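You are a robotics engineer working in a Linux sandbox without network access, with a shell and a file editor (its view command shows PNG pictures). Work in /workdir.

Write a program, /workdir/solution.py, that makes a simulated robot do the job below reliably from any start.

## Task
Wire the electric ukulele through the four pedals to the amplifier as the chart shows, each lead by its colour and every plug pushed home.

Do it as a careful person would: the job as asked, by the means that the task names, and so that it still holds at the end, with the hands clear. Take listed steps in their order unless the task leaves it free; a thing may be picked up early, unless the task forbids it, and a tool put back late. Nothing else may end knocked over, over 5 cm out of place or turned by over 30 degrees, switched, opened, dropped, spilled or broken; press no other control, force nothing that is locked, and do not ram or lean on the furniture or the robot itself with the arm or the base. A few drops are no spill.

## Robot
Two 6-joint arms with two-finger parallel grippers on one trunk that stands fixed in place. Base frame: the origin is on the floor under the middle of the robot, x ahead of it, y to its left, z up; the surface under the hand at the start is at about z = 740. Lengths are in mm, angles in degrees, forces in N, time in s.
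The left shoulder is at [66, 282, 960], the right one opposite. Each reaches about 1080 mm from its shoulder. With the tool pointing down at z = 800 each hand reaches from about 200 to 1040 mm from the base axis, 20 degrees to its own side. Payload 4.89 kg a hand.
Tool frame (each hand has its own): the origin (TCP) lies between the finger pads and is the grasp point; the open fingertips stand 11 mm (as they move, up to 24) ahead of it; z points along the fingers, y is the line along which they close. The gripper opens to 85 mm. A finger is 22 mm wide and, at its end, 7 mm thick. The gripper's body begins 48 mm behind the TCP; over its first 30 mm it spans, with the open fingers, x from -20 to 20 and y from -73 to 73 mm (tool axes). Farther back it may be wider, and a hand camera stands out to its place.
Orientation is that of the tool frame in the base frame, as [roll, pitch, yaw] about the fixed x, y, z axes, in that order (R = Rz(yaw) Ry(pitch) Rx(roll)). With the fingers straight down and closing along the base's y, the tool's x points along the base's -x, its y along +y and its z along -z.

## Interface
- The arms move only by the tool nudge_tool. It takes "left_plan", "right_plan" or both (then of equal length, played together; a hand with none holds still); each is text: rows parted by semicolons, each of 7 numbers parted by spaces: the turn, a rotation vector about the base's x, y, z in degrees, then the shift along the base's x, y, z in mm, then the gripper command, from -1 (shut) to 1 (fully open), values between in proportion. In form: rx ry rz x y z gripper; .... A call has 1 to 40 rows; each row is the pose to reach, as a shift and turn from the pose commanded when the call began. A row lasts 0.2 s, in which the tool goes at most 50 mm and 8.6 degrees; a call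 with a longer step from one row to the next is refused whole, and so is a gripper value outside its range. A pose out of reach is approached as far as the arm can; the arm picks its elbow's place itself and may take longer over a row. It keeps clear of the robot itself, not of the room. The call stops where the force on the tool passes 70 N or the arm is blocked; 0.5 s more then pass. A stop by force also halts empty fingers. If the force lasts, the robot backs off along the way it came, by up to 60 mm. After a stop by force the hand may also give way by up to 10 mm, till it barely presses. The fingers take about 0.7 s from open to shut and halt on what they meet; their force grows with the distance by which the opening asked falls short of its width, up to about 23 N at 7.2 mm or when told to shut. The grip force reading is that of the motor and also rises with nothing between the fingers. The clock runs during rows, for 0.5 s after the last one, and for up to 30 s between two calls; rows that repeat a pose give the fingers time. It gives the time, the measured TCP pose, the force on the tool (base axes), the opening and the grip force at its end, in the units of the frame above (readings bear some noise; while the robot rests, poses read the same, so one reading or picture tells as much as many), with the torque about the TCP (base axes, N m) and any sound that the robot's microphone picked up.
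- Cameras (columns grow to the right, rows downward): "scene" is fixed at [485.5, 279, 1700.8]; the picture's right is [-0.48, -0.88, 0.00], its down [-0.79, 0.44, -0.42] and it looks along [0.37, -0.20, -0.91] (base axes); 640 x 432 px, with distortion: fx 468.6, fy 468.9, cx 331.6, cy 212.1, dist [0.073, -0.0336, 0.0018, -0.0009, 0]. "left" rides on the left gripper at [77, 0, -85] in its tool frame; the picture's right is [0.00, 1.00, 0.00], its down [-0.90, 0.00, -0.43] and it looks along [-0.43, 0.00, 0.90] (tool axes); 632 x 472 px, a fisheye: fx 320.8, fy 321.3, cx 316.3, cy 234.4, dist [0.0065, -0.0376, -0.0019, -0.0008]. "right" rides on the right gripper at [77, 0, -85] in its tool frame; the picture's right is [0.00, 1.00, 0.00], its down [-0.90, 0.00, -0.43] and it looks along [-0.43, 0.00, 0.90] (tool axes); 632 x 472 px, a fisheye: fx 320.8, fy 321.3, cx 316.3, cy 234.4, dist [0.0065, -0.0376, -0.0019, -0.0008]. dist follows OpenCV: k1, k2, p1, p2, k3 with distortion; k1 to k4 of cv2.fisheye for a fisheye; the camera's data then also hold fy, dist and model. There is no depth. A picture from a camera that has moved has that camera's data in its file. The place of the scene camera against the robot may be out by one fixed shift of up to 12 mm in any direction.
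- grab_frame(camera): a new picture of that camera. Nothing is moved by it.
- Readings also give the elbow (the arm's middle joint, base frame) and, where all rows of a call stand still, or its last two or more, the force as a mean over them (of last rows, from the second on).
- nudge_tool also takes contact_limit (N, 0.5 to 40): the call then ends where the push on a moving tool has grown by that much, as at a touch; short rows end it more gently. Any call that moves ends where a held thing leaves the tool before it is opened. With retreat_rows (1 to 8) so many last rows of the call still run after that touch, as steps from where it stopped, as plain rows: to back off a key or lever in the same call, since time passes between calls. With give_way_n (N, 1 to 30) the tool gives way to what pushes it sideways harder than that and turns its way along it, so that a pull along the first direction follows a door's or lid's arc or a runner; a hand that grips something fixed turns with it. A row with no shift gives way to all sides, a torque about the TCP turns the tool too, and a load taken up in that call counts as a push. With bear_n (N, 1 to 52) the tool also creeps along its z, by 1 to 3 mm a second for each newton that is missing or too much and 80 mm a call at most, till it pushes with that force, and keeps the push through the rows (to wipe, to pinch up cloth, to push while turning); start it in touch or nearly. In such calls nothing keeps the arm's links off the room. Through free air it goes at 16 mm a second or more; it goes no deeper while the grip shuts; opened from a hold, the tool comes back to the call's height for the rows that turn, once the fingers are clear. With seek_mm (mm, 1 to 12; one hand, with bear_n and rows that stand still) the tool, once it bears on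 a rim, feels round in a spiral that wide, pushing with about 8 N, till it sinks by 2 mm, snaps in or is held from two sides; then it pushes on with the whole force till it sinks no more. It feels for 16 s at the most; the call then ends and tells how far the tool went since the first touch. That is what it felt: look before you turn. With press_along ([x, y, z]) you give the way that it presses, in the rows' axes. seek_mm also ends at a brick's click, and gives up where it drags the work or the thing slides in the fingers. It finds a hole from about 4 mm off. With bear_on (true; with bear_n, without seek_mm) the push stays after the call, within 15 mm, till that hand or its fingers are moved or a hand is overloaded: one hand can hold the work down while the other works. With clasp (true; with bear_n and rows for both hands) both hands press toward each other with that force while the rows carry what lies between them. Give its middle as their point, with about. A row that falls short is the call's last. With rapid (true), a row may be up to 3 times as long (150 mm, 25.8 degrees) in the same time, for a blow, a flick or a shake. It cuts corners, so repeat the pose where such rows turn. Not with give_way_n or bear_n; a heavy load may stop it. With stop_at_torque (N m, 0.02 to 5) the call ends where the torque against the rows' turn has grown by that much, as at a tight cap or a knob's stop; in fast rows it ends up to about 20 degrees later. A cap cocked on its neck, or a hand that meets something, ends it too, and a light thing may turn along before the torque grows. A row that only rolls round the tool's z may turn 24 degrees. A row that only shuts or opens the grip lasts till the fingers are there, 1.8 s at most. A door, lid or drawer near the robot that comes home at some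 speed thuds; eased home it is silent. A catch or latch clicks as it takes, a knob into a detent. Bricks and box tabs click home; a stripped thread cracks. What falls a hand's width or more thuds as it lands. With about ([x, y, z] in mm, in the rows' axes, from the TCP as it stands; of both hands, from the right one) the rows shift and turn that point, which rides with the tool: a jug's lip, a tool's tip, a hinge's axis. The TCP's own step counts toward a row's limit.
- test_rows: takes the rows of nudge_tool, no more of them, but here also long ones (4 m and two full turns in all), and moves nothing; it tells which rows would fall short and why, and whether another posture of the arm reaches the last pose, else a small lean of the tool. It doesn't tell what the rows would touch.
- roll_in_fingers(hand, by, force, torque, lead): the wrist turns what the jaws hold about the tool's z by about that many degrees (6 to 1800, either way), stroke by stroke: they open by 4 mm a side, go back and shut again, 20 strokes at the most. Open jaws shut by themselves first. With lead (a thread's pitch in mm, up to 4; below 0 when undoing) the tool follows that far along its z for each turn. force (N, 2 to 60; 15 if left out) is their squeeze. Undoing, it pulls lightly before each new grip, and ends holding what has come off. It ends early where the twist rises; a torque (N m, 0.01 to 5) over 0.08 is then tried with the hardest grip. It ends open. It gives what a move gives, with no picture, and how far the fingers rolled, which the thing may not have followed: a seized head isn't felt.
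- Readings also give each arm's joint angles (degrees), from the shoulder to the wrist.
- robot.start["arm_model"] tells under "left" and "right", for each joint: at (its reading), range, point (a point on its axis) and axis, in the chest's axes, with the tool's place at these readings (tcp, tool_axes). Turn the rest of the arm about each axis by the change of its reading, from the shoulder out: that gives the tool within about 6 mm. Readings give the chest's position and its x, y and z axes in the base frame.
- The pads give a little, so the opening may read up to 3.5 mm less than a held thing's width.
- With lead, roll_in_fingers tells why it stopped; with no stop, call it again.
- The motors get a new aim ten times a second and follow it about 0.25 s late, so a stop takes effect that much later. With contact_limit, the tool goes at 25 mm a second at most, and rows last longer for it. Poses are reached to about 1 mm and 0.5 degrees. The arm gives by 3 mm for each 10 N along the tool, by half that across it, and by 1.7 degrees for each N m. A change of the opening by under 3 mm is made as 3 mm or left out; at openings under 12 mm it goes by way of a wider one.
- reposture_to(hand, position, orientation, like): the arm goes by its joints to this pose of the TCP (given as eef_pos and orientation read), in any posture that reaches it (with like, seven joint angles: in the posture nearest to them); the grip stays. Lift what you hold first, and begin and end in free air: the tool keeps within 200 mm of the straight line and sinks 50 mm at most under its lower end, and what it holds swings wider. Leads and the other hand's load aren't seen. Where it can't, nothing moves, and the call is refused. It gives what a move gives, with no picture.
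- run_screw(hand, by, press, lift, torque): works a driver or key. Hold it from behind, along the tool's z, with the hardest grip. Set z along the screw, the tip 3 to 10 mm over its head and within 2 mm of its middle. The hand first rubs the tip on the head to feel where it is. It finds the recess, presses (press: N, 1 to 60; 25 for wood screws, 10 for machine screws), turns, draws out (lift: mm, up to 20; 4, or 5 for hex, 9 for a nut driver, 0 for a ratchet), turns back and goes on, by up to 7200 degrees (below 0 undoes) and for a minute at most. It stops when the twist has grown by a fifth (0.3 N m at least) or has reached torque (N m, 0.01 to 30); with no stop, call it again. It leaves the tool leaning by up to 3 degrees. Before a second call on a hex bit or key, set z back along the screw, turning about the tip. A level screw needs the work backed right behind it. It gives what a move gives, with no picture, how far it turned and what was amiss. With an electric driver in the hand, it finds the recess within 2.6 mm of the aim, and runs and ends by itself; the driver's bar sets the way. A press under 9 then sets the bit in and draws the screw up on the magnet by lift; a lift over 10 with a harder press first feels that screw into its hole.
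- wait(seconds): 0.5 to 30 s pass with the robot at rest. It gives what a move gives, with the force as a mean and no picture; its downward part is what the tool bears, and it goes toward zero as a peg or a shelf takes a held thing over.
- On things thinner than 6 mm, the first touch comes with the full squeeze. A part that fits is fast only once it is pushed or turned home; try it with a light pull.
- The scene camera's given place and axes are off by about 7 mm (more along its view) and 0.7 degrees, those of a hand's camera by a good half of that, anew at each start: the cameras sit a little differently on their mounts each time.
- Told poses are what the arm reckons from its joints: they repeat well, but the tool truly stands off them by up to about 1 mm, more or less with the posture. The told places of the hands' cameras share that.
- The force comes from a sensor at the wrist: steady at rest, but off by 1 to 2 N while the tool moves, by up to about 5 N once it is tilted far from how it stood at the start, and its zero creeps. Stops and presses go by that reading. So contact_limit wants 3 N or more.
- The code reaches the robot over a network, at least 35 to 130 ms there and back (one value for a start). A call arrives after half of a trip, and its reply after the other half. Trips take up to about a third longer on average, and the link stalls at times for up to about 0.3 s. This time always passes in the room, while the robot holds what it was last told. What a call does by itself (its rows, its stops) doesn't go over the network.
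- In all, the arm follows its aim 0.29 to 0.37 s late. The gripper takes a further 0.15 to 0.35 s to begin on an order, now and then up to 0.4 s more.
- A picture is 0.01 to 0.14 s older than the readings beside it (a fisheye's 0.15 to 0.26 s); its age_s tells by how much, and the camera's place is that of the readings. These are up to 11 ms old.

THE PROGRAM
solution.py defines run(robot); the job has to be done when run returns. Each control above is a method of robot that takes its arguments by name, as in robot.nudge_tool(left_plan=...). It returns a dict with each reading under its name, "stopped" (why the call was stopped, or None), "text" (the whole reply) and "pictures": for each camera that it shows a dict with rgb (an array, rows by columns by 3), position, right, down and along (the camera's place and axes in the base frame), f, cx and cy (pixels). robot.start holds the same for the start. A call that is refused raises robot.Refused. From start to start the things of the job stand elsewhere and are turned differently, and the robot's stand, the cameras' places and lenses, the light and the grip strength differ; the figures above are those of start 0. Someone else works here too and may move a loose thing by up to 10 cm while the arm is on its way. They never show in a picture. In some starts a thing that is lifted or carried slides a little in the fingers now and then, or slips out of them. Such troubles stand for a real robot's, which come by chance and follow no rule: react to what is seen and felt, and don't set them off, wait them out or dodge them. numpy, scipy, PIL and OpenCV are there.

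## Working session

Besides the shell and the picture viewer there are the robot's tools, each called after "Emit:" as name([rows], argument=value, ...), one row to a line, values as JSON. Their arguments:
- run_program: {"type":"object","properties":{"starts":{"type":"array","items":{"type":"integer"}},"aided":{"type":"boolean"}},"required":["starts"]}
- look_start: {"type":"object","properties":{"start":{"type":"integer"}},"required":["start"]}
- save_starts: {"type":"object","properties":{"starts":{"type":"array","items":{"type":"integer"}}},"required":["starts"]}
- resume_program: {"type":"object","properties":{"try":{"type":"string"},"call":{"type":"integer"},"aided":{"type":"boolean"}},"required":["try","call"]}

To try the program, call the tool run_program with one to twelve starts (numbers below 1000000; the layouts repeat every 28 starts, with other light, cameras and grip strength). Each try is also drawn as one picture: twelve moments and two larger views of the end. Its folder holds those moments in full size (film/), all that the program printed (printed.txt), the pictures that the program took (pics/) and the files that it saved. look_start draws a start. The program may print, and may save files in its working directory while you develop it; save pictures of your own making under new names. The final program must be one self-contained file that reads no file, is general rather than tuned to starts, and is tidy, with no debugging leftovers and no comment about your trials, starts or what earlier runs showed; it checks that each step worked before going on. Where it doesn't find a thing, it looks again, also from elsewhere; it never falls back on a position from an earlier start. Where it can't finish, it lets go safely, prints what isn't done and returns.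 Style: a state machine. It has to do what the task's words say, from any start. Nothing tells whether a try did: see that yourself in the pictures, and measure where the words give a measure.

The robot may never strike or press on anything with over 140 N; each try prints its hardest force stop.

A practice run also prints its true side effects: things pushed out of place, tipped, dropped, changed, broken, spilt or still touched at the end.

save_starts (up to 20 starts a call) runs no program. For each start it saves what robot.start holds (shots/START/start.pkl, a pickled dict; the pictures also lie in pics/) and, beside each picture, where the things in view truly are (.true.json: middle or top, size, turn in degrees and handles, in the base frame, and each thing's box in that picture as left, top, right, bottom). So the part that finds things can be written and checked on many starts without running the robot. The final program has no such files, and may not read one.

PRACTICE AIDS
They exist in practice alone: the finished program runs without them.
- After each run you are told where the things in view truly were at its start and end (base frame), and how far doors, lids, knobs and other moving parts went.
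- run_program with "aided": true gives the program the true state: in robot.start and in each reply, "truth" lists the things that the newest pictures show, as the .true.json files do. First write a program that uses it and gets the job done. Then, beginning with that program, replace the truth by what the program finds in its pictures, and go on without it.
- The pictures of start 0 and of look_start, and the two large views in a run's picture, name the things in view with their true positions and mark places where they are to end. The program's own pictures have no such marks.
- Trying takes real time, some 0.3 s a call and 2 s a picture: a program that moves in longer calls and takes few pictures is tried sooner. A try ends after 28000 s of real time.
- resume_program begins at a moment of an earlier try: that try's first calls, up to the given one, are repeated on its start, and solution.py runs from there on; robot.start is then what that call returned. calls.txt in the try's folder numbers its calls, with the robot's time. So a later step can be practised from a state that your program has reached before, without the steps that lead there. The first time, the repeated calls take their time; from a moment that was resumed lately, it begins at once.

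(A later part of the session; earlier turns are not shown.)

Emit:
run_program(starts=[622227,304822,752517,116611,160936,200730])

```text
start 622227: the program ran to its end; ended at 980 s after 394 calls; force stops 0; side effects: none; picture: runs/030_start622227/film.png
truly, at the start (base frame, mm): red lead middle [922.0, -143.0, 743.0]; red plug middle [805.0, -123.0, 747.0], turned -87.0 degrees; red plug middle [808.0, -173.0, 747.0], turned -87.0 degrees; yellow lead middle [952.0, 192.0, 743.0]; yellow plug middle [836.0, 214.0, 747.0], turned -88.0 degrees; yellow plug middle [838.0, 164.0, 747.0], turned -88.0 degrees; green lead middle [951.0, -255.0, 743.0]; green plug middle [838.0, -219.0, 747.0], turned -96.0 degrees; green plug middle [833.0, -269.0, 747.0], turned -96.0 degrees; blue lead middle [914.0, 34.0, 743.0]; blue plug middle [818.0, 104.0, 747.0], turned -114.0 degrees; blue plug middle [799.0, 57.0, 747.0], turned -114.0 degrees; white lead middle [970.0, -69.0, 746.0]; white plug middle [855.0, -54.0, 747.0], turned 79.0 degrees; white plug middle [865.0, -102.0, 748.0], turned 114.0 degrees; practice amplifier middle [715.0, -407.0, 795.0], turned -80.0 degrees
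truly, at the end (base frame, mm): red lead middle [711.0, 241.0, 902.0]; red plug middle [709.0, 296.0, 782.0], turned -56.0 degrees; red plug middle [713.0, 183.0, 796.0], turned -87.0 degrees; yellow lead middle [740.0, 34.0, 877.0]; yellow plug middle [713.0, -77.0, 796.0], turned -128.0 degrees; yellow plug middle [713.0, 127.0, 796.0], turned 65.0 degrees; green lead middle [684.0, -32.0, 884.0]; green plug middle [713.0, 53.0, 796.0], turned 1.0 degrees; green plug middle [713.0, -133.0, 796.0], turned 105.0 degrees; blue lead middle [672.0, -104.0, 840.0]; blue plug middle [713.0, -3.0, 796.0], turned 27.0 degrees; blue plug middle [713.0, -207.0, 796.0], turned -169.0 degrees; white lead middle [698.0, -297.0, 919.0]; white plug middle [741.0, -368.0, 844.0], turned -38.0 degrees; white plug middle [713.0, -263.0, 796.0], turned 140.0 degrees; practice amplifier middle [715.0, -407.0, 795.0], turned -80.0 degrees
All leads are wired.

start 304822: the program ran to its end; ended at 940 s after 371 calls; force stops 0; side effects: none; picture: runs/030_start304822/film.png
truly, at the start (base frame, mm): red lead middle [972.0, -36.0, 743.0]; red plug middle [857.0, -11.0, 747.0], turned -92.0 degrees; red plug middle [857.0, -59.0, 747.0], turned -88.0 degrees; yellow lead middle [949.0, 277.0, 743.0]; yellow plug middle [835.0, 305.0, 747.0], turned -92.0 degrees; yellow plug middle [834.0, 255.0, 747.0], turned -92.0 degrees; green lead middle [990.0, -97.0, 744.0]; green plug middle [872.0, -111.0, 747.0], turned -74.0 degrees; green plug middle [889.0, -156.0, 747.0], turned -71.0 degrees; blue lead middle [915.0, 193.0, 743.0]; blue plug middle [798.0, 188.0, 747.0], turned -75.0 degrees; blue plug middle [811.0, 139.0, 747.0], turned -75.0 degrees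; white lead middle [917.0, 37.0, 743.0]; white plug middle [806.0, 77.0, 747.0], turned -98.0 degrees; white plug middle [799.0, 28.0, 747.0], turned -98.0 degrees; practice amplifier middle [686.0, -313.0, 795.0], turned -89.0 degrees
truly, at the end (base frame, mm): red lead middle [692.0, 342.0, 898.0]; red plug middle [707.0, 392.0, 782.0], turned -52.0 degrees; red plug middle [713.0, 283.0, 796.0], turned 150.0 degrees; yellow lead middle [741.0, 134.0, 876.0]; yellow plug middle [713.0, 23.0, 796.0], turned -126.0 degrees; yellow plug middle [713.0, 227.0, 796.0], turned 60.0 degrees; green lead middle [690.0, 66.0, 891.0]; green plug middle [713.0, 153.0, 796.0], turned -15.0 degrees; green plug middle [713.0, -33.0, 796.0], turned 114.0 degrees; blue lead middle [673.0, -4.0, 840.0]; blue plug middle [713.0, 97.0, 796.0], turned 24.0 degrees; blue plug middle [713.0, -107.0, 796.0], turned -168.0 degrees; white lead middle [682.0, -205.0, 917.0]; white plug middle [713.0, -163.0, 796.0], turned 22.0 degrees; white plug middle [719.0, -278.0, 844.0], turned -126.0 degrees; practice amplifier middle [686.0, -313.0, 795.0], turned -89.0 degrees
All leads are wired.

start 752517: the program ran to its end; ended at 941 s after 378 calls; force stops 0; side effects: none; picture: runs/030_start752517/film.png
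truly, at the start (base frame, mm): red lead middle [951.0, -221.0, 743.0]; red plug middle [847.0, -165.0, 747.0], turned -106.0 degrees; red plug middle [833.0, -213.0, 747.0], turned -106.0 degrees; yellow lead middle [941.0, 119.0, 743.0]; yellow plug middle [829.0, 154.0, 747.0], turned -95.0 degrees; yellow plug middle [824.0, 105.0, 747.0], turned -95.0 degrees; green lead middle [934.0, -355.0, 743.0]; green plug middle [836.0, -289.0, 747.0], turned -112.0 degrees; green plug middle [817.0, -335.0, 747.0], turned -112.0 degrees; blue lead middle [920.0, -35.0, 743.0]; blue plug middle [829.0, 39.0, 747.0], turned -117.0 degrees; blue plug middle [806.0, -6.0, 747.0], turned -117.0 degrees; white lead middle [951.0, -91.0, 745.0]; white plug middle [835.0, -67.0, 747.0], turned -94.0 degrees; white plug middle [836.0, -113.0, 747.0], turned -91.0 degrees; practice amplifier middle [754.0, -452.0, 795.0], turned -64.0 degrees
truly, at the end (base frame, mm): red lead middle [680.0, 181.0, 896.0]; red plug middle [692.0, 229.0, 782.0], turned -59.0 degrees; red plug middle [713.0, 133.0, 796.0], turned 164.0 degrees; yellow lead middle [740.0, -16.0, 875.0]; yellow plug middle [713.0, -127.0, 796.0], turned -116.0 degrees; yellow plug middle [713.0, 77.0, 796.0], turned 44.0 degrees; green lead middle [755.0, -95.0, 872.0]; green plug middle [713.0, -183.0, 796.0], turned 108.0 degrees; green plug middle [713.0, 3.0, 796.0], turned -12.0 degrees; blue lead middle [674.0, -154.0, 839.0]; blue plug middle [713.0, -53.0, 796.0], turned 31.0 degrees; blue plug middle [713.0, -257.0, 796.0], turned -174.0 degrees; white lead middle [732.0, -337.0, 925.0]; white plug middle [713.0, -313.0, 796.0], turned -69.0 degrees; white plug middle [768.0, -408.0, 844.0], turned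 165.0 degrees; practice amplifier middle [754.0, -452.0, 795.0], turned -64.0 degrees
All leads are wired.

start 116611: the program ran to its end; ended at 945 s after 374 calls; force stops 0; side effects: none; picture: runs/030_start116611/film.png
truly, at the start (base frame, mm): red lead middle [955.0, -160.0, 743.0]; red plug middle [837.0, -162.0, 747.0], turned -77.0 degrees; red plug middle [849.0, -211.0, 747.0], turned -77.0 degrees; yellow lead middle [916.0, 113.0, 743.0]; yellow plug middle [801.0, 135.0, 747.0], turned -88.0 degrees; yellow plug middle [803.0, 85.0, 747.0], turned -88.0 degrees; green lead middle [946.0, -242.0, 743.0]; green plug middle [830.0, -263.0, 747.0], turned -68.0 degrees; green plug middle [849.0, -309.0, 747.0], turned -68.0 degrees; blue lead middle [915.0, 0.0, 743.0]; blue plug middle [800.0, 23.0, 747.0], turned -89.0 degrees; blue plug middle [801.0, -27.0, 747.0], turned -89.0 degrees; white lead middle [963.0, -66.0, 743.0]; white plug middle [845.0, -67.0, 747.0], turned -77.0 degrees; white plug middle [856.0, -116.0, 747.0], turned -77.0 degrees; practice amplifier middle [710.0, -469.0, 795.0], turned -85.0 degrees
truly, at the end (base frame, mm): red lead middle [682.0, 182.0, 898.0]; red plug middle [691.0, 231.0, 782.0], turned -55.0 degrees; red plug middle [713.0, 133.0, 796.0], turned 158.0 degrees; yellow lead middle [740.0, -16.0, 877.0]; yellow plug middle [713.0, -127.0, 796.0], turned -123.0 degrees; yellow plug middle [713.0, 77.0, 796.0], turned 61.0 degrees; green lead middle [689.0, -84.0, 891.0]; green plug middle [713.0, 3.0, 796.0], turned -18.0 degrees; green plug middle [713.0, -183.0, 796.0], turned 121.0 degrees; blue lead middle [673.0, -149.0, 846.0]; blue plug middle [713.0, -53.0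, 796.0], turned -51.0 degrees; blue plug middle [713.0, -257.0, 796.0], turned 115.0 degrees; white lead middle [709.0, -352.0, 923.0]; white plug middle [713.0, -313.0, 796.0], turned -56.0 degrees; white plug middle [740.0, -432.0, 844.0], turned 160.0 degrees; practice amplifier middle [710.0, -469.0, 795.0], turned -85.0 degrees
All leads are wired.

start 160936: the program ran to its end; ended at 983 s after 395 calls; force stops 0; side effects: none; picture: runs/030_start160936/film.png
truly, at the start (base frame, mm): red lead middle [953.0, -86.0, 743.0]; red plug middle [840.0, -49.0, 747.0], turned -96.0 degrees; red plug middle [835.0, -99.0, 747.0], turned -96.0 degrees; yellow lead middle [998.0, 244.0, 743.0]; yellow plug middle [882.0, 229.0, 747.0], turned -70.0 degrees; yellow plug middle [899.0, 182.0, 747.0], turned -70.0 degrees; green lead middle [949.0, -241.0, 743.0]; green plug middle [848.0, -179.0, 747.0], turned -110.0 degrees; green plug middle [832.0, -226.0, 747.0], turned -110.0 degrees; blue lead middle [925.0, 111.0, 744.0]; blue plug middle [820.0, 164.0, 747.0], turned -105.0 degrees; blue plug middle [808.0, 116.0, 747.0], turned -103.0 degrees; white lead middle [937.0, 64.0, 744.0]; white plug middle [820.0, 52.0, 747.0], turned -76.0 degrees; white plug middle [836.0, 3.0, 747.0], turned -68.0 degrees; electric ukulele middle [928.0, 372.0, 763.0], turned 175.0 degrees
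truly, at the end (base frame, mm): red lead middle [694.0, 289.0, 898.0]; red plug middle [709.0, 339.0, 782.0], turned -58.0 degrees; red plug middle [713.0, 233.0, 796.0], turned 161.0 degrees; yellow lead middle [674.0, 71.0, 853.0]; yellow plug middle [713.0, 177.0, 796.0], turned 52.0 degrees; yellow plug middle [713.0, -27.0, 796.0], turned -129.0 degrees; green lead middle [688.0, 17.0, 890.0]; green plug middle [713.0, 103.0, 796.0], turned -18.0 degrees; green plug middle [713.0, -83.0, 796.0], turned 125.0 degrees; blue lead middle [677.0, -52.0, 837.0]; blue plug middle [713.0, -157.0, 796.0], turned 0.0 degrees; blue plug middle [713.0, 47.0, 796.0], turned -139.0 degrees; white lead middle [687.0, -261.0, 914.0]; white plug middle [713.0, -213.0, 796.0], turned 22.0 degrees; white plug middle [733.0, -334.0, 844.0], turned -127.0 degrees; practice amplifier middle [704.0, -371.0, 795.0], turned -84.0 degrees
All leads are wired.

start 200730: the program ran to its end; ended at 968 s after 369 calls; force stops 0; side effects: none; picture: runs/030_start200730/film.png
truly, at the start (base frame, mm): red lead middle [948.0, -92.0, 743.0]; red plug middle [835.0, -59.0, 747.0], turned -94.0 degrees; red plug middle [831.0, -109.0, 747.0], turned -94.0 degrees; yellow lead middle [922.0, 189.0, 743.0]; yellow plug middle [812.0, 230.0, 747.0], turned -98.0 degrees; yellow plug middle [805.0, 181.0, 747.0], turned -98.0 degrees; green lead middle [968.0, -189.0, 743.0]; green plug middle [859.0, -163.0, 747.0], turned -90.0 degrees; green plug middle [859.0, -213.0, 747.0], turned -90.0 degrees; blue lead middle [963.0, 105.0, 743.0]; blue plug middle [849.0, 123.0, 747.0], turned -89.0 degrees; blue plug middle [849.0, 73.0, 747.0], turned -89.0 degrees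; white lead middle [912.0, -13.0, 743.0]; white plug middle [802.0, 29.0, 747.0], turned -99.0 degrees; white plug middle [794.0, -21.0, 747.0], turned -99.0 degrees; practice amplifier middle [663.0, -370.0, 795.0], turned -84.0 degrees
truly, at the end (base frame, mm): red lead middle [686.0, 292.0, 897.0]; red plug middle [699.0, 349.0, 782.0], turned -56.0 degrees; red plug middle [713.0, 233.0, 796.0], turned 160.0 degrees; yellow lead middle [741.0, 83.0, 877.0]; yellow plug middle [713.0, -27.0, 796.0], turned -128.0 degrees; yellow plug middle [713.0, 177.0, 796.0], turned 65.0 degrees; green lead middle [676.0, 23.0, 878.0]; green plug middle [713.0, 103.0, 796.0], turned -16.0 degrees; green plug middle [713.0, -83.0, 796.0], turned 95.0 degrees; blue lead middle [665.0, -61.0, 844.0]; blue plug middle [713.0, 47.0, 796.0], turned 24.0 degrees; blue plug middle [713.0, -157.0, 796.0], turned -167.0 degrees; white lead middle [668.0, -253.0, 913.0]; white plug middle [713.0, -213.0, 796.0], turned 21.0 degrees; white plug middle [692.0, -332.0, 844.0], turned -124.0 degrees; practice amplifier middle [663.0, -370.0, 795.0], turned -84.0 degrees
All leads are wired.
```

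```bash
cd /workdir && sed -n 420,800p solution.py
```

```text
    found = np.argwhere((score >= maximum_filter(score, 2 * radius + 1)) & (score > floor))
    return [tuple(i) for i in found[np.argsort(-score[tuple(found.T)])]]


def match(views, images, bright, dim, xs, ys, yaws):
    """Place (x, y, yaw) and contrast of the best fit of a pattern of bright and dim points."""
    points = np.vstack([bright, dim])

    def contrast(places, yaw):
        spots = places[:, None] + points @ turn(Z, yaw).T
        values = np.mean([view.sample(image, spots) for view, image in zip(views, images)], axis=0)
        high, low = values[:, :len(bright)], values[:, len(bright):]
        return high.mean(axis=1) - low.mean(axis=1) - 0.3 * (high.std(axis=1) + low.std(axis=1))

    steps = np.array([xs[1] - xs[0], ys[1] - ys[0], yaws[1] - yaws[0]], float)
    for _ in range(4):
        places = grid(xs, ys, [0]).reshape(-1, 3)
        scores = np.array([contrast(places, yaw) for yaw in yaws])
        i, j = np.unravel_index(scores.argmax(), scores.shape)
        best = np.r_[places[j, :2], yaws[i]]
        steps /= 2
        xs, ys, yaws = best[:, None] + steps[:, None] * np.arange(-4, 5)
    return best, scores.max()


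# ----------------------------------------------------------------------------------------- sockets

HOLE_RADIUS, RING_RADIUS, CLEAR_RADIUS = 3.4, 4.6, 8.5


def socket_marks(view, middle, reach, step=0.33):
    """Points on a level face that look like a socket, a dark hole in a ring; each with its score."""
    radius = norm(patch((0, 0, 0), step * round(CLEAR_RADIUS / step), step))
    inside = radius <= CLEAR_RADIUS
    shapes = [np.ones_like(radius)] + [ramp(radius, r - 0.9, r + 0.9) for r in (HOLE_RADIUS, RING_RADIUS)]
    basis, triangle = np.linalg.qr(np.stack([(shape * inside).ravel() for shape in shapes], -1))
    points = patch(middle, reach + CLEAR_RADIUS, step)
    value = view.sample(view.rgb.max(axis=-1), points)
    parts = np.stack([cv2.filter2D(value, -1, b.reshape(radius.shape)) for b in basis.T], -1)
    spread = cv2.filter2D(value * value, -1, inside.astype(float)) - parts[..., 0] ** 2
    rise = parts @ np.linalg.inv(triangle)[1]
    score = (parts[..., 1] ** 2 + parts[..., 2] ** 2) / (spread + 9 * inside.sum()) * (rise > 8)
    score[np.abs(points - middle).max(axis=-1) > reach] = 0
    marks = []
    for i, j in peaks(score, round(4 / step), 0.35):
        near = np.s_[i - 2:i + 3, j - 2:j + 3]
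        weight = np.maximum(score[near] - 0.9 * score[i, j], 0)[..., None]
        marks.append(((points[near] * weight).sum(axis=(0, 1)) / weight.sum(), score[i, j]))
    return marks


def face_tint(view, point, colour):
    """How much the face round a socket has the named colour."""
    ring = point + 7.5 * np.array([[heading(angle) for angle in range(0, 360, 20)]])
    return tint(view.sample(view.rgb, ring), colour).mean()


def adjust_cameras(rig, sightings, points):
    """Fits both cameras' mounts and the points to sightings (view, key, pixel); gives the points."""
    keys = list(points)
    views = list({id(view): view for view, _, _ in sightings}.values())
    guess = np.array([points[key] for key in keys])
    leeway = np.tile([3.0, 3.0, 8.0, 0.4, 0.4, 0.4], 2)

    def misfit(x):
        for view in views:
            view.remount(x[:12].reshape(2, 6)[HANDS.index(view.hand)])
        places = x[12:].reshape(-1, 3)
        errors = [(view.project(places[keys.index(key)]) - pixel) / 0.7 for view, key, pixel in sightings]
        return np.concatenate(errors + [x[:12] / leeway, (places - guess).ravel() / 10])

    x = least_squares(misfit, np.r_[np.zeros(12), guess.ravel()], loss="soft_l1").x
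    rig.mount = dict(zip(HANDS, x[:12].reshape(2, 6)))
    if np.median(np.abs(misfit(x))) > 2:
        raise Setback("the pictures of the pedals do not agree")
    return dict(zip(keys, x[12:].reshape(-1, 3)))


# ------------------------------------------------------------------------------------------ pedals

PEDALS = ("white", "purple", "orange", "teal")
PEDAL_FACE_Z, PEDAL_SIZE, SOCKET_SPACING = 791.5, (90.0, 100.0, 62.0), 56.0


def find_pedal(views, colour):
    """The two sockets of the pedal of that colour, the left one first."""
    face = grid([-10, 20, 35], [-42, 0, 42], [PEDAL_FACE_Z]).reshape(-1, 3)
    rim = np.vstack([grid(*axes, [PEDAL_FACE_Z]).reshape(-1, 3)
                     for axes in (([-58, 58], [-35, 0, 35]), ([-25, 25], [-70, 70]))])
    fits = []
    for view in views:
        place, score = match([view], [cv2.blur(tint(view.rgb, colour), (5, 5))], face, rim,
                             np.arange(600, 840, 8), np.arange(-480, 480, 8), np.arange(-20, 21, 10))
        fits.append((score - abs(place[1] - view.eye.p[1]) / 1000, view, place))
    for _, view, place in sorted(fits, key=lambda fit: -fit[0]):
        marks = [(point, score) for point, score in socket_marks(view, np.r_[place[:2], PEDAL_FACE_Z], 60, 0.5)
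                 if face_tint(view, point, colour) > 0.4]
        pairs = [(s + t, a, b) for (a, s), (b, t) in itertools.permutations(marks, 2)
                 if abs(norm(a - b) - SOCKET_SPACING) < 3 and a[1] - b[1] > 0.8 * SOCKET_SPACING]
        if pairs:
            return max(pairs, key=lambda pair: pair[0])[1:]
    raise Setback(f"the {colour} pedal is not seen")


def word_width(view, socket):
    """How wide the word under a pedal's socket is."""
    across = np.arange(-17, 17.1, 0.5)
    area = socket + grid(np.arange(-22, -13, 0.5), across, [0])[:, :, 0]
    plain = view.sample(view.rgb, patch(socket + 9 * X, 2, 1)).mean(axis=(0, 1))
    ink = norm(view.sample(view.rgb, area) - plain).max(axis=0)
    return np.ptp(across[ink >= 0.6 * ink.max()])


def read_labels(colour, points, sightings):
    """A pedal's sockets as IN and OUT, by all the pictures in which they were seen: IN is half as wide as OUT."""
    widths = [[word_width(view, points[key]) for view, key, _ in sightings if key == (colour, i)] for i in (0, 1)]
    if all(widths):
        for i in (0, 1):
            if 0.35 < np.median(widths[i]) / np.median(widths[1 - i]) < 0.7:
                return points[colour, i], points[colour, 1 - i]
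    raise Setback(f"the labels on the {colour} pedal cannot be read")


# ------------------------------------------------------------------------------ ukulele, amplifier

UKULELE, AMPLIFIER = "red", "black"
UKULELE_FACE_Z, AMP_FACE_Z, AMP_SIZE, AMP_SOCKET = 776.5, 840.0, (108.0, 126.0, 112.0), (34.5, 33.0, 0.0)


def find_ukulele(view, near):
    """The socket in the ukulele's red body, and the room that the body takes."""
    points = patch(np.r_[near[:2], UKULELE_FACE_Z], 240, 4)
    body = cv2.blur(tint(view.sample(view.rgb, points), UKULELE), (15, 15)) > 0.8
    if body.sum() > 100:
        for point, score in socket_marks(view, np.median(points[body], axis=0), 130, 0.5):
            if score > 0.75 and face_tint(view, point, UKULELE) > 0.7:
                return point, Box.standing(point + [70, 55, 0], 0, (270, 180, 46), TABLE_Z)
    raise Setback("the ukulele's socket is not seen")


def find_amplifier(view, near):
    """The amplifier's socket and box, found by its pale knobs and lettering on the dark top."""
    pale = np.vstack([grid([-41, -35], [-37, -31, -3, 3, 31, 37], [AMP_FACE_Z + 11]).reshape(-1, 3),
                      grid([-7], [-17, -10, 8, 22], [AMP_FACE_Z]).reshape(-1, 3), [(14, 32, AMP_FACE_Z)]])
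    dark = np.vstack([grid([-38], [-53, -17, 17, 53] * 2, [AMP_FACE_Z + 6]).reshape(-1, 3),
                      grid([15, 30, 44], [-48, -20, 8, 52], [AMP_FACE_Z]).reshape(-1, 3),
                      grid([-10], [-48, 48], [AMP_FACE_Z]).reshape(-1, 3)])
    paleness = cv2.blur(ramp(view.rgb.min(axis=-1), 45, 140) + ramp(view.rgb.max(axis=-1), 45, 170), (5, 5)) / 2
    place, score = match([view], [paleness], pale, dark, near[0] + np.arange(-190, 150, 5),
                         near[1] + np.arange(-220, 180, 5), np.arange(-72, 73, 8))
    box = Box.standing(place, place[2], AMP_SIZE, TABLE_Z)
    marks = socket_marks(view, np.r_[box.pose.out(AMP_SOCKET)[:2], AMP_FACE_Z], 7)
    if score < 0.55 or not marks:
        raise Setback("the amplifier's socket is not seen")
    return marks[0][0], box


LOOSE = {UKULELE: find_ukulele, AMPLIFIER: find_amplifier}


# ------------------------------------------------------------------------------------------- chart

LEAD_COLOURS = ("red", "yellow", "green", "blue", "white")
CHART_LEAN, CHART_SIZE = 30.0, (420.0, 310.0)
CHART_ROWS, CHART_COLUMN = 38.0 + 48.0 * np.arange(4, -1, -1), 129.0


def on_chart(across, up):
    """Points on the chart, which faces -x and has the middle of its foot at the origin."""
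    flat = grid(across, up).reshape(-1, 2)
    return flat[:, :1] * Y + flat[:, 1:] * (sin(CHART_LEAN) * X + cos(CHART_LEAN) * Z) + TABLE_Z * Z


def read_chart(views):
    """The chart's rows as (device out, lead, device in), devices by their colour, and the chart's box."""
    labels = on_chart([side * CHART_COLUMN + d for side in (-1, 1) for d in (-60, 60)],
                      np.r_[CHART_ROWS - 11, CHART_ROWS + 11])
    paper = np.vstack([on_chart([-160, -100, 100, 160], np.r_[CHART_ROWS + 24, CHART_ROWS[-1] - 26]),
                       on_chart([-203, 203], CHART_ROWS), on_chart([-53, 53], CHART_ROWS + 15)])
    inks = [1 - view.rgb.min(axis=-1) / cv2.dilate(view.rgb.max(axis=-1) + 1, np.ones((25, 25))) for view in views]
    place, _ = match(views, [cv2.blur(ink, (3, 3)) for ink in inks], labels, paper,
                     np.arange(900, 1260, 7), np.arange(-350, 350, 10), np.arange(-40, 41, 4))
    frame = Pose(np.r_[place[:2], 0], turn(Z, place[2]))

    def colours(view, across, up):
        return view.sample(view.rgb, (frame.p + on_chart(across, up) @ frame.R.T)[None])

    def column(middle, width, height, names):
        likeness = np.zeros((len(CHART_ROWS), len(names)))
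        for view, (row, up) in itertools.product(views, enumerate(CHART_ROWS)):
            cell = colours(view, middle + np.linspace(-width, width, 25), up + np.linspace(-height, height, 7))
            cell *= 170 / (np.median(colours(view, [-53, -45, 45, 53], up + np.array([-16, 16])), axis=1) + 1)
            likeness[row] += [0.2 if name == "white" else tint(cell, name).mean() for name in names]
        if sorted(likeness.argmax(axis=1)) != list(range(len(names))):
            raise Setback("the chart cannot be read")
        return [names[i] for i in likeness.argmax(axis=1)]

    rows = zip(column(CHART_COLUMN, 60, 14, (UKULELE,) + PEDALS), column(0, 45, 4, LEAD_COLOURS),
               column(-CHART_COLUMN, 60, 14, (AMPLIFIER,) + PEDALS))
    middle = frame.out(on_chart([0], [CHART_SIZE[1] / 2])[0])
    return list(rows), Box(Pose(middle, frame.R @ turn(Y, CHART_LEAN)), np.r_[3, CHART_SIZE] / 2)


# ------------------------------------------------------------------------------------------- plugs

BARREL_RADIUS, BARREL_HALF, PIN_RADIUS, PIN_LENGTH, BOOT_LENGTH = 7.0, 14.0, 3.0, 30.0, 10.0


@dataclass
class Plug:
    """The middle of a plug's barrel and the direction of its pin."""
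    centre: np.ndarray
    axis: np.ndarray

    @property
    def tip(self):
        return self.centre + (BARREL_HALF + PIN_LENGTH) * self.axis

    def out_of(self, pose):
        return Plug(pose.out(self.centre), pose.R @ self.axis)

    def into(self, pose):
        return Plug(pose.into(self.centre), self.axis @ pose.R)


def holding(held, plug, azimuth):
    """The tool pose that puts a held plug (tool frame) where plug is, with the wrist toward an azimuth."""
    R = frame_along(plug.axis, heading(azimuth)) @ frame_along(held.axis, -Z).T
    return Pose(plug.centre - R @ held.centre, R)


def outline_model():
    """Rows of a plug's outline: along, across, depth seen from behind and from the front, normal, weight."""
    rows = []
    for side in (-1, 1):
        rows += [(along, side * BARREL_RADIUS, 0, 0, 0, side, 1.0) for along in np.linspace(-12, 12, 9)]
        rows += [(along, side * PIN_RADIUS, 0, 0, 0, side, 0.7) for along in np.linspace(21, 40, 6)]
        rows += [(along, side * across, 0, 0, 0, side, 1.0) for along, across in ((-18, 3.6), (-20, 3.3), (-22, 3.0))]
        for across in (1.5, 3.5, 5.0):
            depth = np.sqrt(6.7 ** 2 - across ** 2)
            rows.append((BARREL_HALF, side * across, -depth, depth, 1, 0, 1.5))
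        rows += [(-BARREL_HALF, side * 5.2, 4.2, -4.2, -1, 0, 1.5), (-BARREL_HALF, side * 1.5, -3.7, -6.5, -1, 0, 1.5)]
    rows += [(-BARREL_HALF - BOOT_LENGTH, 0, -2, -2.5, -1, 0, 1.0), (BARREL_HALF + PIN_LENGTH, 0, 0, 0, 1, 0, 1.0)]
    return np.array(rows)


OUTLINE = outline_model()
PLUG_BALLS = np.array([(-19, 4), (-9, 7), (0, 7), (9, 7), (19, 3), (26, 3), (33, 3), (40, 3)])  # along, radius
BARREL_SPOTS = grid([-7, 0, 7], [-3.5, 0, 3.5], [0]).reshape(-1, 3)
BOOT_SPOTS = np.array([(-17, 0, 0), (-19, -1.5, 0), (-19, 1.5, 0), (-21, 0, 0)], float)
FLANK_SPOTS = np.vstack([grid([-8, 0, 8], [-12, 12], [0]), grid([24, 31, 38], [-6.5, 6.5], [0])]).reshape(-1, 3)
COARSE = (2.0, 2.0, 2.0, 1.5, 1.5, 1.0, 1.0)
FINE = (0.7, 0.7, 0.5, 0.5, 0.35, 0.35, 0.25, 0.25)


def close_to(plug, leeway):
    """A cost for fits that stray from a plug; it decides only what the pictures leave open."""
    def cost(centres, axes):
        return (norm(centres - plug.centre) ** 2 + norm(30 * (axes - plug.axis)) ** 2) / (10 * leeway) ** 2

    return cost


class PlugFit:
    """Fits the outline of a plug of one colour to several pictures."""

    def __init__(self, views, colour, shaded=True):
        self.views, self.layers = views, []
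        for view in views:
            rgb = cv2.GaussianBlur(view.rgb, (0, 0), 0.7)
            paint = tint(rgb * (2 if shaded else 1), colour).astype(np.float32)
            self.layers.append((np.sqrt(rgb + 10), paint, ramp(rgb.max(axis=-1), 85, 40)))

    def evidence(self, centres, axes, spread):
        """For each view and guessed plug: outline sharp, barrel painted, boot dark, surroundings painted too."""
        found = []
        for view, (shade, paint, boot) in zip(self.views, self.layers):
            ray = centres - view.eye.p
            across = unit(np.cross(axes, ray))
            basis = np.stack([axes, across, np.cross(across, axes)], -2)
            depth = np.where(dot(axes, ray)[:, None] > 0, OUTLINE[:, 2], OUTLINE[:, 3])
            edge = centres[:, None] + OUTLINE[:, :2] @ basis[:, :2] + depth[..., None] * basis[:, 2:]
            step = OUTLINE[:, 4:6] @ basis[:, :2] * np.maximum(spread, norm(ray) / view.focal[0])[:, None, None]
            jump = norm(view.sample(shade, edge + step) - view.sample(shade, edge - step))
            sharp = (jump / (jump + 2.5)) @ OUTLINE[:, 6] / OUTLINE[:, 6].sum()
            barrel, heel, flank = (centres[:, None] + spots @ basis
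                                   for spots in (BARREL_SPOTS, BOOT_SPOTS, FLANK_SPOTS))
            mottled = norm(np.diff(view.sample(shade, barrel).reshape(-1, 3, 3, 3), axis=1)).mean(axis=(1, 2))
            found.append((sharp, view.sample(paint, barrel).mean(axis=1) * ramp(mottled, 4, 1.5),
                          view.sample(boot, heel).mean(axis=1), view.sample(paint, flank).mean(axis=1)))
        return np.array(found)

    def score(self, centres, axes, spread):
        sharp, painted, dark, _ = self.evidence(centres, axes, spread).mean(axis=0)
        return sharp + (0.4 * painted + 0.3 * dark) * min(spread, 1)

    def refine(self, plug, spreads, cost=lambda centres, axes: 0):
        """Climbs to the best fit nearby, with an ever narrower look at the outline."""
        random = np.random.default_rng(0)
        centre, axis = plug.centre, plug.axis
        for spread in spreads:
            centres = centre + random.normal(size=(160, 3)) * spread
            axes = unit(axis + random.normal(size=(160, 3)) * spread / 20)
            best = np.argsort(cost(centres, axes) - self.score(centres, axes, spread))[:12]
            centre, axis = centres[best].mean(axis=0), unit(axes[best].mean(axis=0))
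        return Plug(centre, axis)

    def quality(self, plug):
        """The kinds of evidence for one plug, as means over the views."""
        return self.evidence(plug.centre[None], plug.axis[None], 0.8).mean(axis=0)[:, 0]

    def candidates(self, centres, axes, cost):
        """Fits that start from the best of the guessed plugs, well apart, each with its quality."""
        scores = np.concatenate([self.score(centres[i:i + 2000], axes[i:i + 2000], 2.0)
                                 for i in range(0, len(centres), 2000)] or [[]])
        fits = []
        while len(fits) < 8 and (scores > 0.5).any():
            i = scores.argmax()
            plug = self.refine(Plug(centres[i], axes[i]), COARSE + FINE, cost)
            fits.append((plug, self.quality(plug)))
            scores[norm(centres - centres[i]) < 11] = 0
        return sorted(fits, key=lambda fit: -fit[1] @ [1, 0.3, 0.2, 0])


def find_lying(view, colour, middle, reach, hidden):
    """The plugs of a colour that lie on the table within reach of a middle, the clearest first."""
    level = TABLE_Z + BARREL_RADIUS
    points = patch(np.r_[middle[:2], level], reach, 2.5)
    paint = cv2.blur(tint(view.sample(view.rgb, points), colour), (3, 3))
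    lumps = paint - cv2.morphologyEx(paint, cv2.MORPH_OPEN, np.ones((15, 15)))
    seeds = points[(lumps > 0.3) & (lumps > 0.8 * maximum_filter(lumps, 7))]
    seeds = seeds[~hidden(view.eye.p, seeds)]
    directions = np.array([heading(angle) for angle in range(0, 360, 12)])

    def cost(centres, axes):
        return (np.maximum(level - centres[:, 2], 0) + np.abs(centres[:, 2] - level) / 10) / 30 + axes[:, 2] ** 2 / 2

    plugs = []
    guesses = np.repeat(seeds, len(directions), 0), np.tile(directions, (len(seeds), 1))
    for plug, (sharp, painted, dark, spilled) in PlugFit([view], colour, shaded=False).candidates(*guesses, cost):
        apart = all(norm(plug.centre - other.centre) > 12 for other in plugs)
        if sharp > 0.33 and painted > 0.5 and dark > 0.2 and spilled < 0.3 and apart:
            plugs.append(plug)
    return plugs[:2]


def room_among(plugs, spot, axis, opening):
    """The gap between lying plugs and the space in which open fingers come down on a spot and close."""
    jaws = Box(Pose(spot, turn(Z, angle_of(axis[1], axis[0]))), np.array([FINGER_HALF_WIDTH, opening / 2 + 7, 30]))
    along, radii = PLUG_BALLS.T
    gaps = [(jaws.distance(plug.centre + along[:, None] * plug.axis) - radii).min() for plug in plugs]
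    return min(gaps, default=np.inf)


def clutter(view, plug, along, aside, opening):
    """How much of the table is covered where open fingers would come down and close on a lying plug."""
    own = BARREL_RADIUS if along < BARREL_HALF else PIN_RADIUS
    across = aside + np.arange(-opening / 2 - 9, opening / 2 + 10)
    spots = grid(along + np.linspace(-13, 13, 14), across[np.abs(across) > own + 2], [0])[:, :, 0]
    rgb = view.sample(view.rgb, plug.centre + spots @ np.array([plug.axis, np.cross(Z, plug.axis), Z]))
    return np.mean((np.ptp(rgb, axis=-1) > 28) | (rgb.min(axis=-1) > 130) | (rgb.max(axis=-1) < 45))


def find_hanging(views, colour, around):
    """The plug that hangs, pin down, somewhere around a point."""
    fit = PlugFit(views, colour)
    span = np.arange(-100, 100, 2.5)
    points = around + grid(span, span, np.arange(-40, 110, 2.5)).reshape(len(span) ** 2, -1, 3)
    dark = np.min([view.sample(cv2.blur(boot, (3, 3)), points) for view, (*_, boot) in zip(views, fit.layers)], axis=0)
    boots = points[(dark > 0.5) & (dark >= maximum_filter(dark, 3) - 0.2)]
    tilts = unit([-Z] + [tilt * heading(angle) - Z for tilt in (0.17, 0.36) for angle in range(0, 360, 40)])
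    axes = np.tile(tilts, (len(boots), 1))
    centres = np.repeat(boots, len(tilts), 0) + (BARREL_HALF + BOOT_LENGTH / 2) * axes
    for view, (_, paint, _) in zip(views, fit.layers):
        pixels = np.clip(view.project(centres)[:, ::-1].astype(int), 0, np.array(paint.shape) - 1)
        painted = paint[tuple(pixels.T)] > 0.2
        centres, axes = centres[painted], axes[painted]
    for plug, (sharp, painted, dark, _) in fit.candidates(centres, axes, lambda centres, axes: (1 + axes[:, 2]) / 4):
        if len(views) > 1 and sharp > 0.3 and painted > 0.4 and dark > 0.4:
            return plug
    raise Setback(f"the hanging {colour} plug is not seen")
```

```bash
cd /workdir && md5sum solution.py runs/028_start153/solution.py runs/030_start200730/solution.py && for d in runs/028_* runs/029_* runs/030_*; do echo "$d: $(tr '\n' '|' < $d/printed.txt)"; done; python3 - <<'E'
import glob,cv2,numpy as np
ds=sorted(glob.glob('runs/028_*')+glob.glob('runs/029_*')+glob.glob('runs/030_*'))
ims=[]
for d in ds:
    f=sorted(glob.glob(d+'/film/11_*'))[0]
    im=cv2.imread(f); 
    im=cv2.resize(im,(640,432))[0:400,80:600].copy()
    cv2.putText(im,d.split('_')[1],(5,20),0,0.7,(0,255,255),2)
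    ims.append(im)
while len(ims)%4: ims.append(np.zeros_like(ims[0]))
rows=[np.hstack(ims[i:i+4]) for i in range(0,len(ims),4)]
cv2.imwrite('/tmp/ends1.png',np.vstack(rows[:3])); cv2.imwrite('/tmp/ends2.png',np.vstack(rows[3:]))
E
ls runs/028_start183/pics | sed -n 1,200p | tr '\n' ' '; grep -n "" runs/028_start183/calls.txt | sed -n 1,5p
```

```text
976e0226efbbf14a6ce909f1a11bf313  solution.py
976e0226efbbf14a6ce909f1a11bf313  runs/028_start153/solution.py
976e0226efbbf14a6ce909f1a11bf313  runs/030_start200730/solution.py
runs/028_start153: All leads are wired.|
runs/028_start170: All leads are wired.|
runs/028_start175: All leads are wired.|
runs/028_start183: take: the hanging blue plug is not seen|take: the hanging blue plug is not seen|take: the hanging blue plug is not seen|All leads are wired.|
runs/028_start189: All leads are wired.|
runs/028_start193: All leads are wired.|
runs/029_start224: All leads are wired.|
runs/029_start253: All leads are wired.|
runs/029_start284: All leads are wired.|
runs/029_start313: All leads are wired.|
runs/029_start344: All leads are wired.|
runs/029_start373: All leads are wired.|
runs/029_start402: All leads are wired.|
runs/030_start116611: All leads are wired.|
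runs/030_start160936: All leads are wired.|
runs/030_start200730: All leads are wired.|
runs/030_start304822: All leads are wired.|
runs/030_start622227: All leads are wired.|
runs/030_start752517: All leads are wired.|
000_left.json 000_left.png 000_right.json 000_right.png 000_scene.json 000_scene.png 004_left.json 004_left.png 006_left.json 006_left.png 010_right.json 010_right.png 013_right.json 013_right.png 015_right.json 015_right.png 018_right.json 018_right.png 020_right.json 020_right.png 023_right.json 023_right.png 025_right.json 025_right.png 028_right.json 028_right.png 032_left.json 032_left.png 034_left.json 034_left.png 037_left.json 037_left.png 039_left.json 039_left.png 042_left.json 042_left.png 044_left.json 044_left.png 047_left.json 047_left.png 049_right.json 049_right.png 053_right.json 053_right.png 057_right.json 057_right.png 072_left.json 072_left.png 074_left.json 074_left.png 077_left.json 077_left.png 079_left.json 079_left.png 081_left.json 081_left.png 084_left.json 084_left.png 093_right.json 093_right.png 095_right.json 095_right.png 097_right.json 097_right.png 100_right.json 100_right.png 103_right.json 103_right.png 108_right.json 108_right.png 110_right.json 110_right.png 120_left.json 120_left.png 122_left.json 122_left.png 125_left.json 125_left.png 135_left.json 135_left.png 139_left.json 139_left.png 153_right.json 153_right.png 155_right.json 155_right.png 157_right.json 157_right.png 159_right.json 159_right.png 162_right.json 162_right.png 164_right.json 164_right.png 172_left.json 172_left.png 174_left.json 174_left.png 176_left.json 176_left.png 178_left.json 178_left.png 180_left.json 180_left.png 183_left.json 183_left.png 185_left.json 185_left.png 187_left.json 187_left.png 189_left.json 189_left.png 191_left.json 191_left.png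 193_left.json 193_left.png 198_left.json 198_left.png 200_left.json 200_left.png 208_right.json 208_right.png 210_right.json 210_right.png 212_right.json 212_right.png 223_left.json 223_left.png 227_right.json 227_right.png 230_right.json 230_right.png 244_left.json 244_left.png 246_left.json 246_left.png 249_left.json 249_left.png 251_left.json 251_left.png 253_left.json 253_left.png 255_left.json 255_left.png 257_left.json 257_left.png 259_left.json 259_left.png 261_left.json 261_left.png 263_left.json 263_left.png 265_left.json 265_left.png 267_left.json 267_left.png 270_left.json 270_left.png 272_left.json 272_left.png 274_left.json 274_left.png 276_left.json 276_left.png 285_right.json 285_right.png 288_right.json 288_right.png 298_left.json 298_left.png 300_left.json 300_left.png 302_left.json 302_left.png 304_left.json 304_left.png 307_left.json 307_left.png 314_right.json 314_right.png 316_right.json 316_right.png 318_right.json 318_right.png 320_right.json 320_right.png 322_right.json 322_right.png 327_left.json 327_left.png 329_left.json 329_left.png 336_right.json 336_right.png 338_right.json 338_right.png 347_left.json 347_left.png 350_left.json 350_left.png 1:1 2.4 s nudge_tool
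2:2 5.2 s nudge_tool
3:3 5.4 s grab_frame
4:4 8.2 s nudge_tool
5:5 8.4 s grab_frame
```

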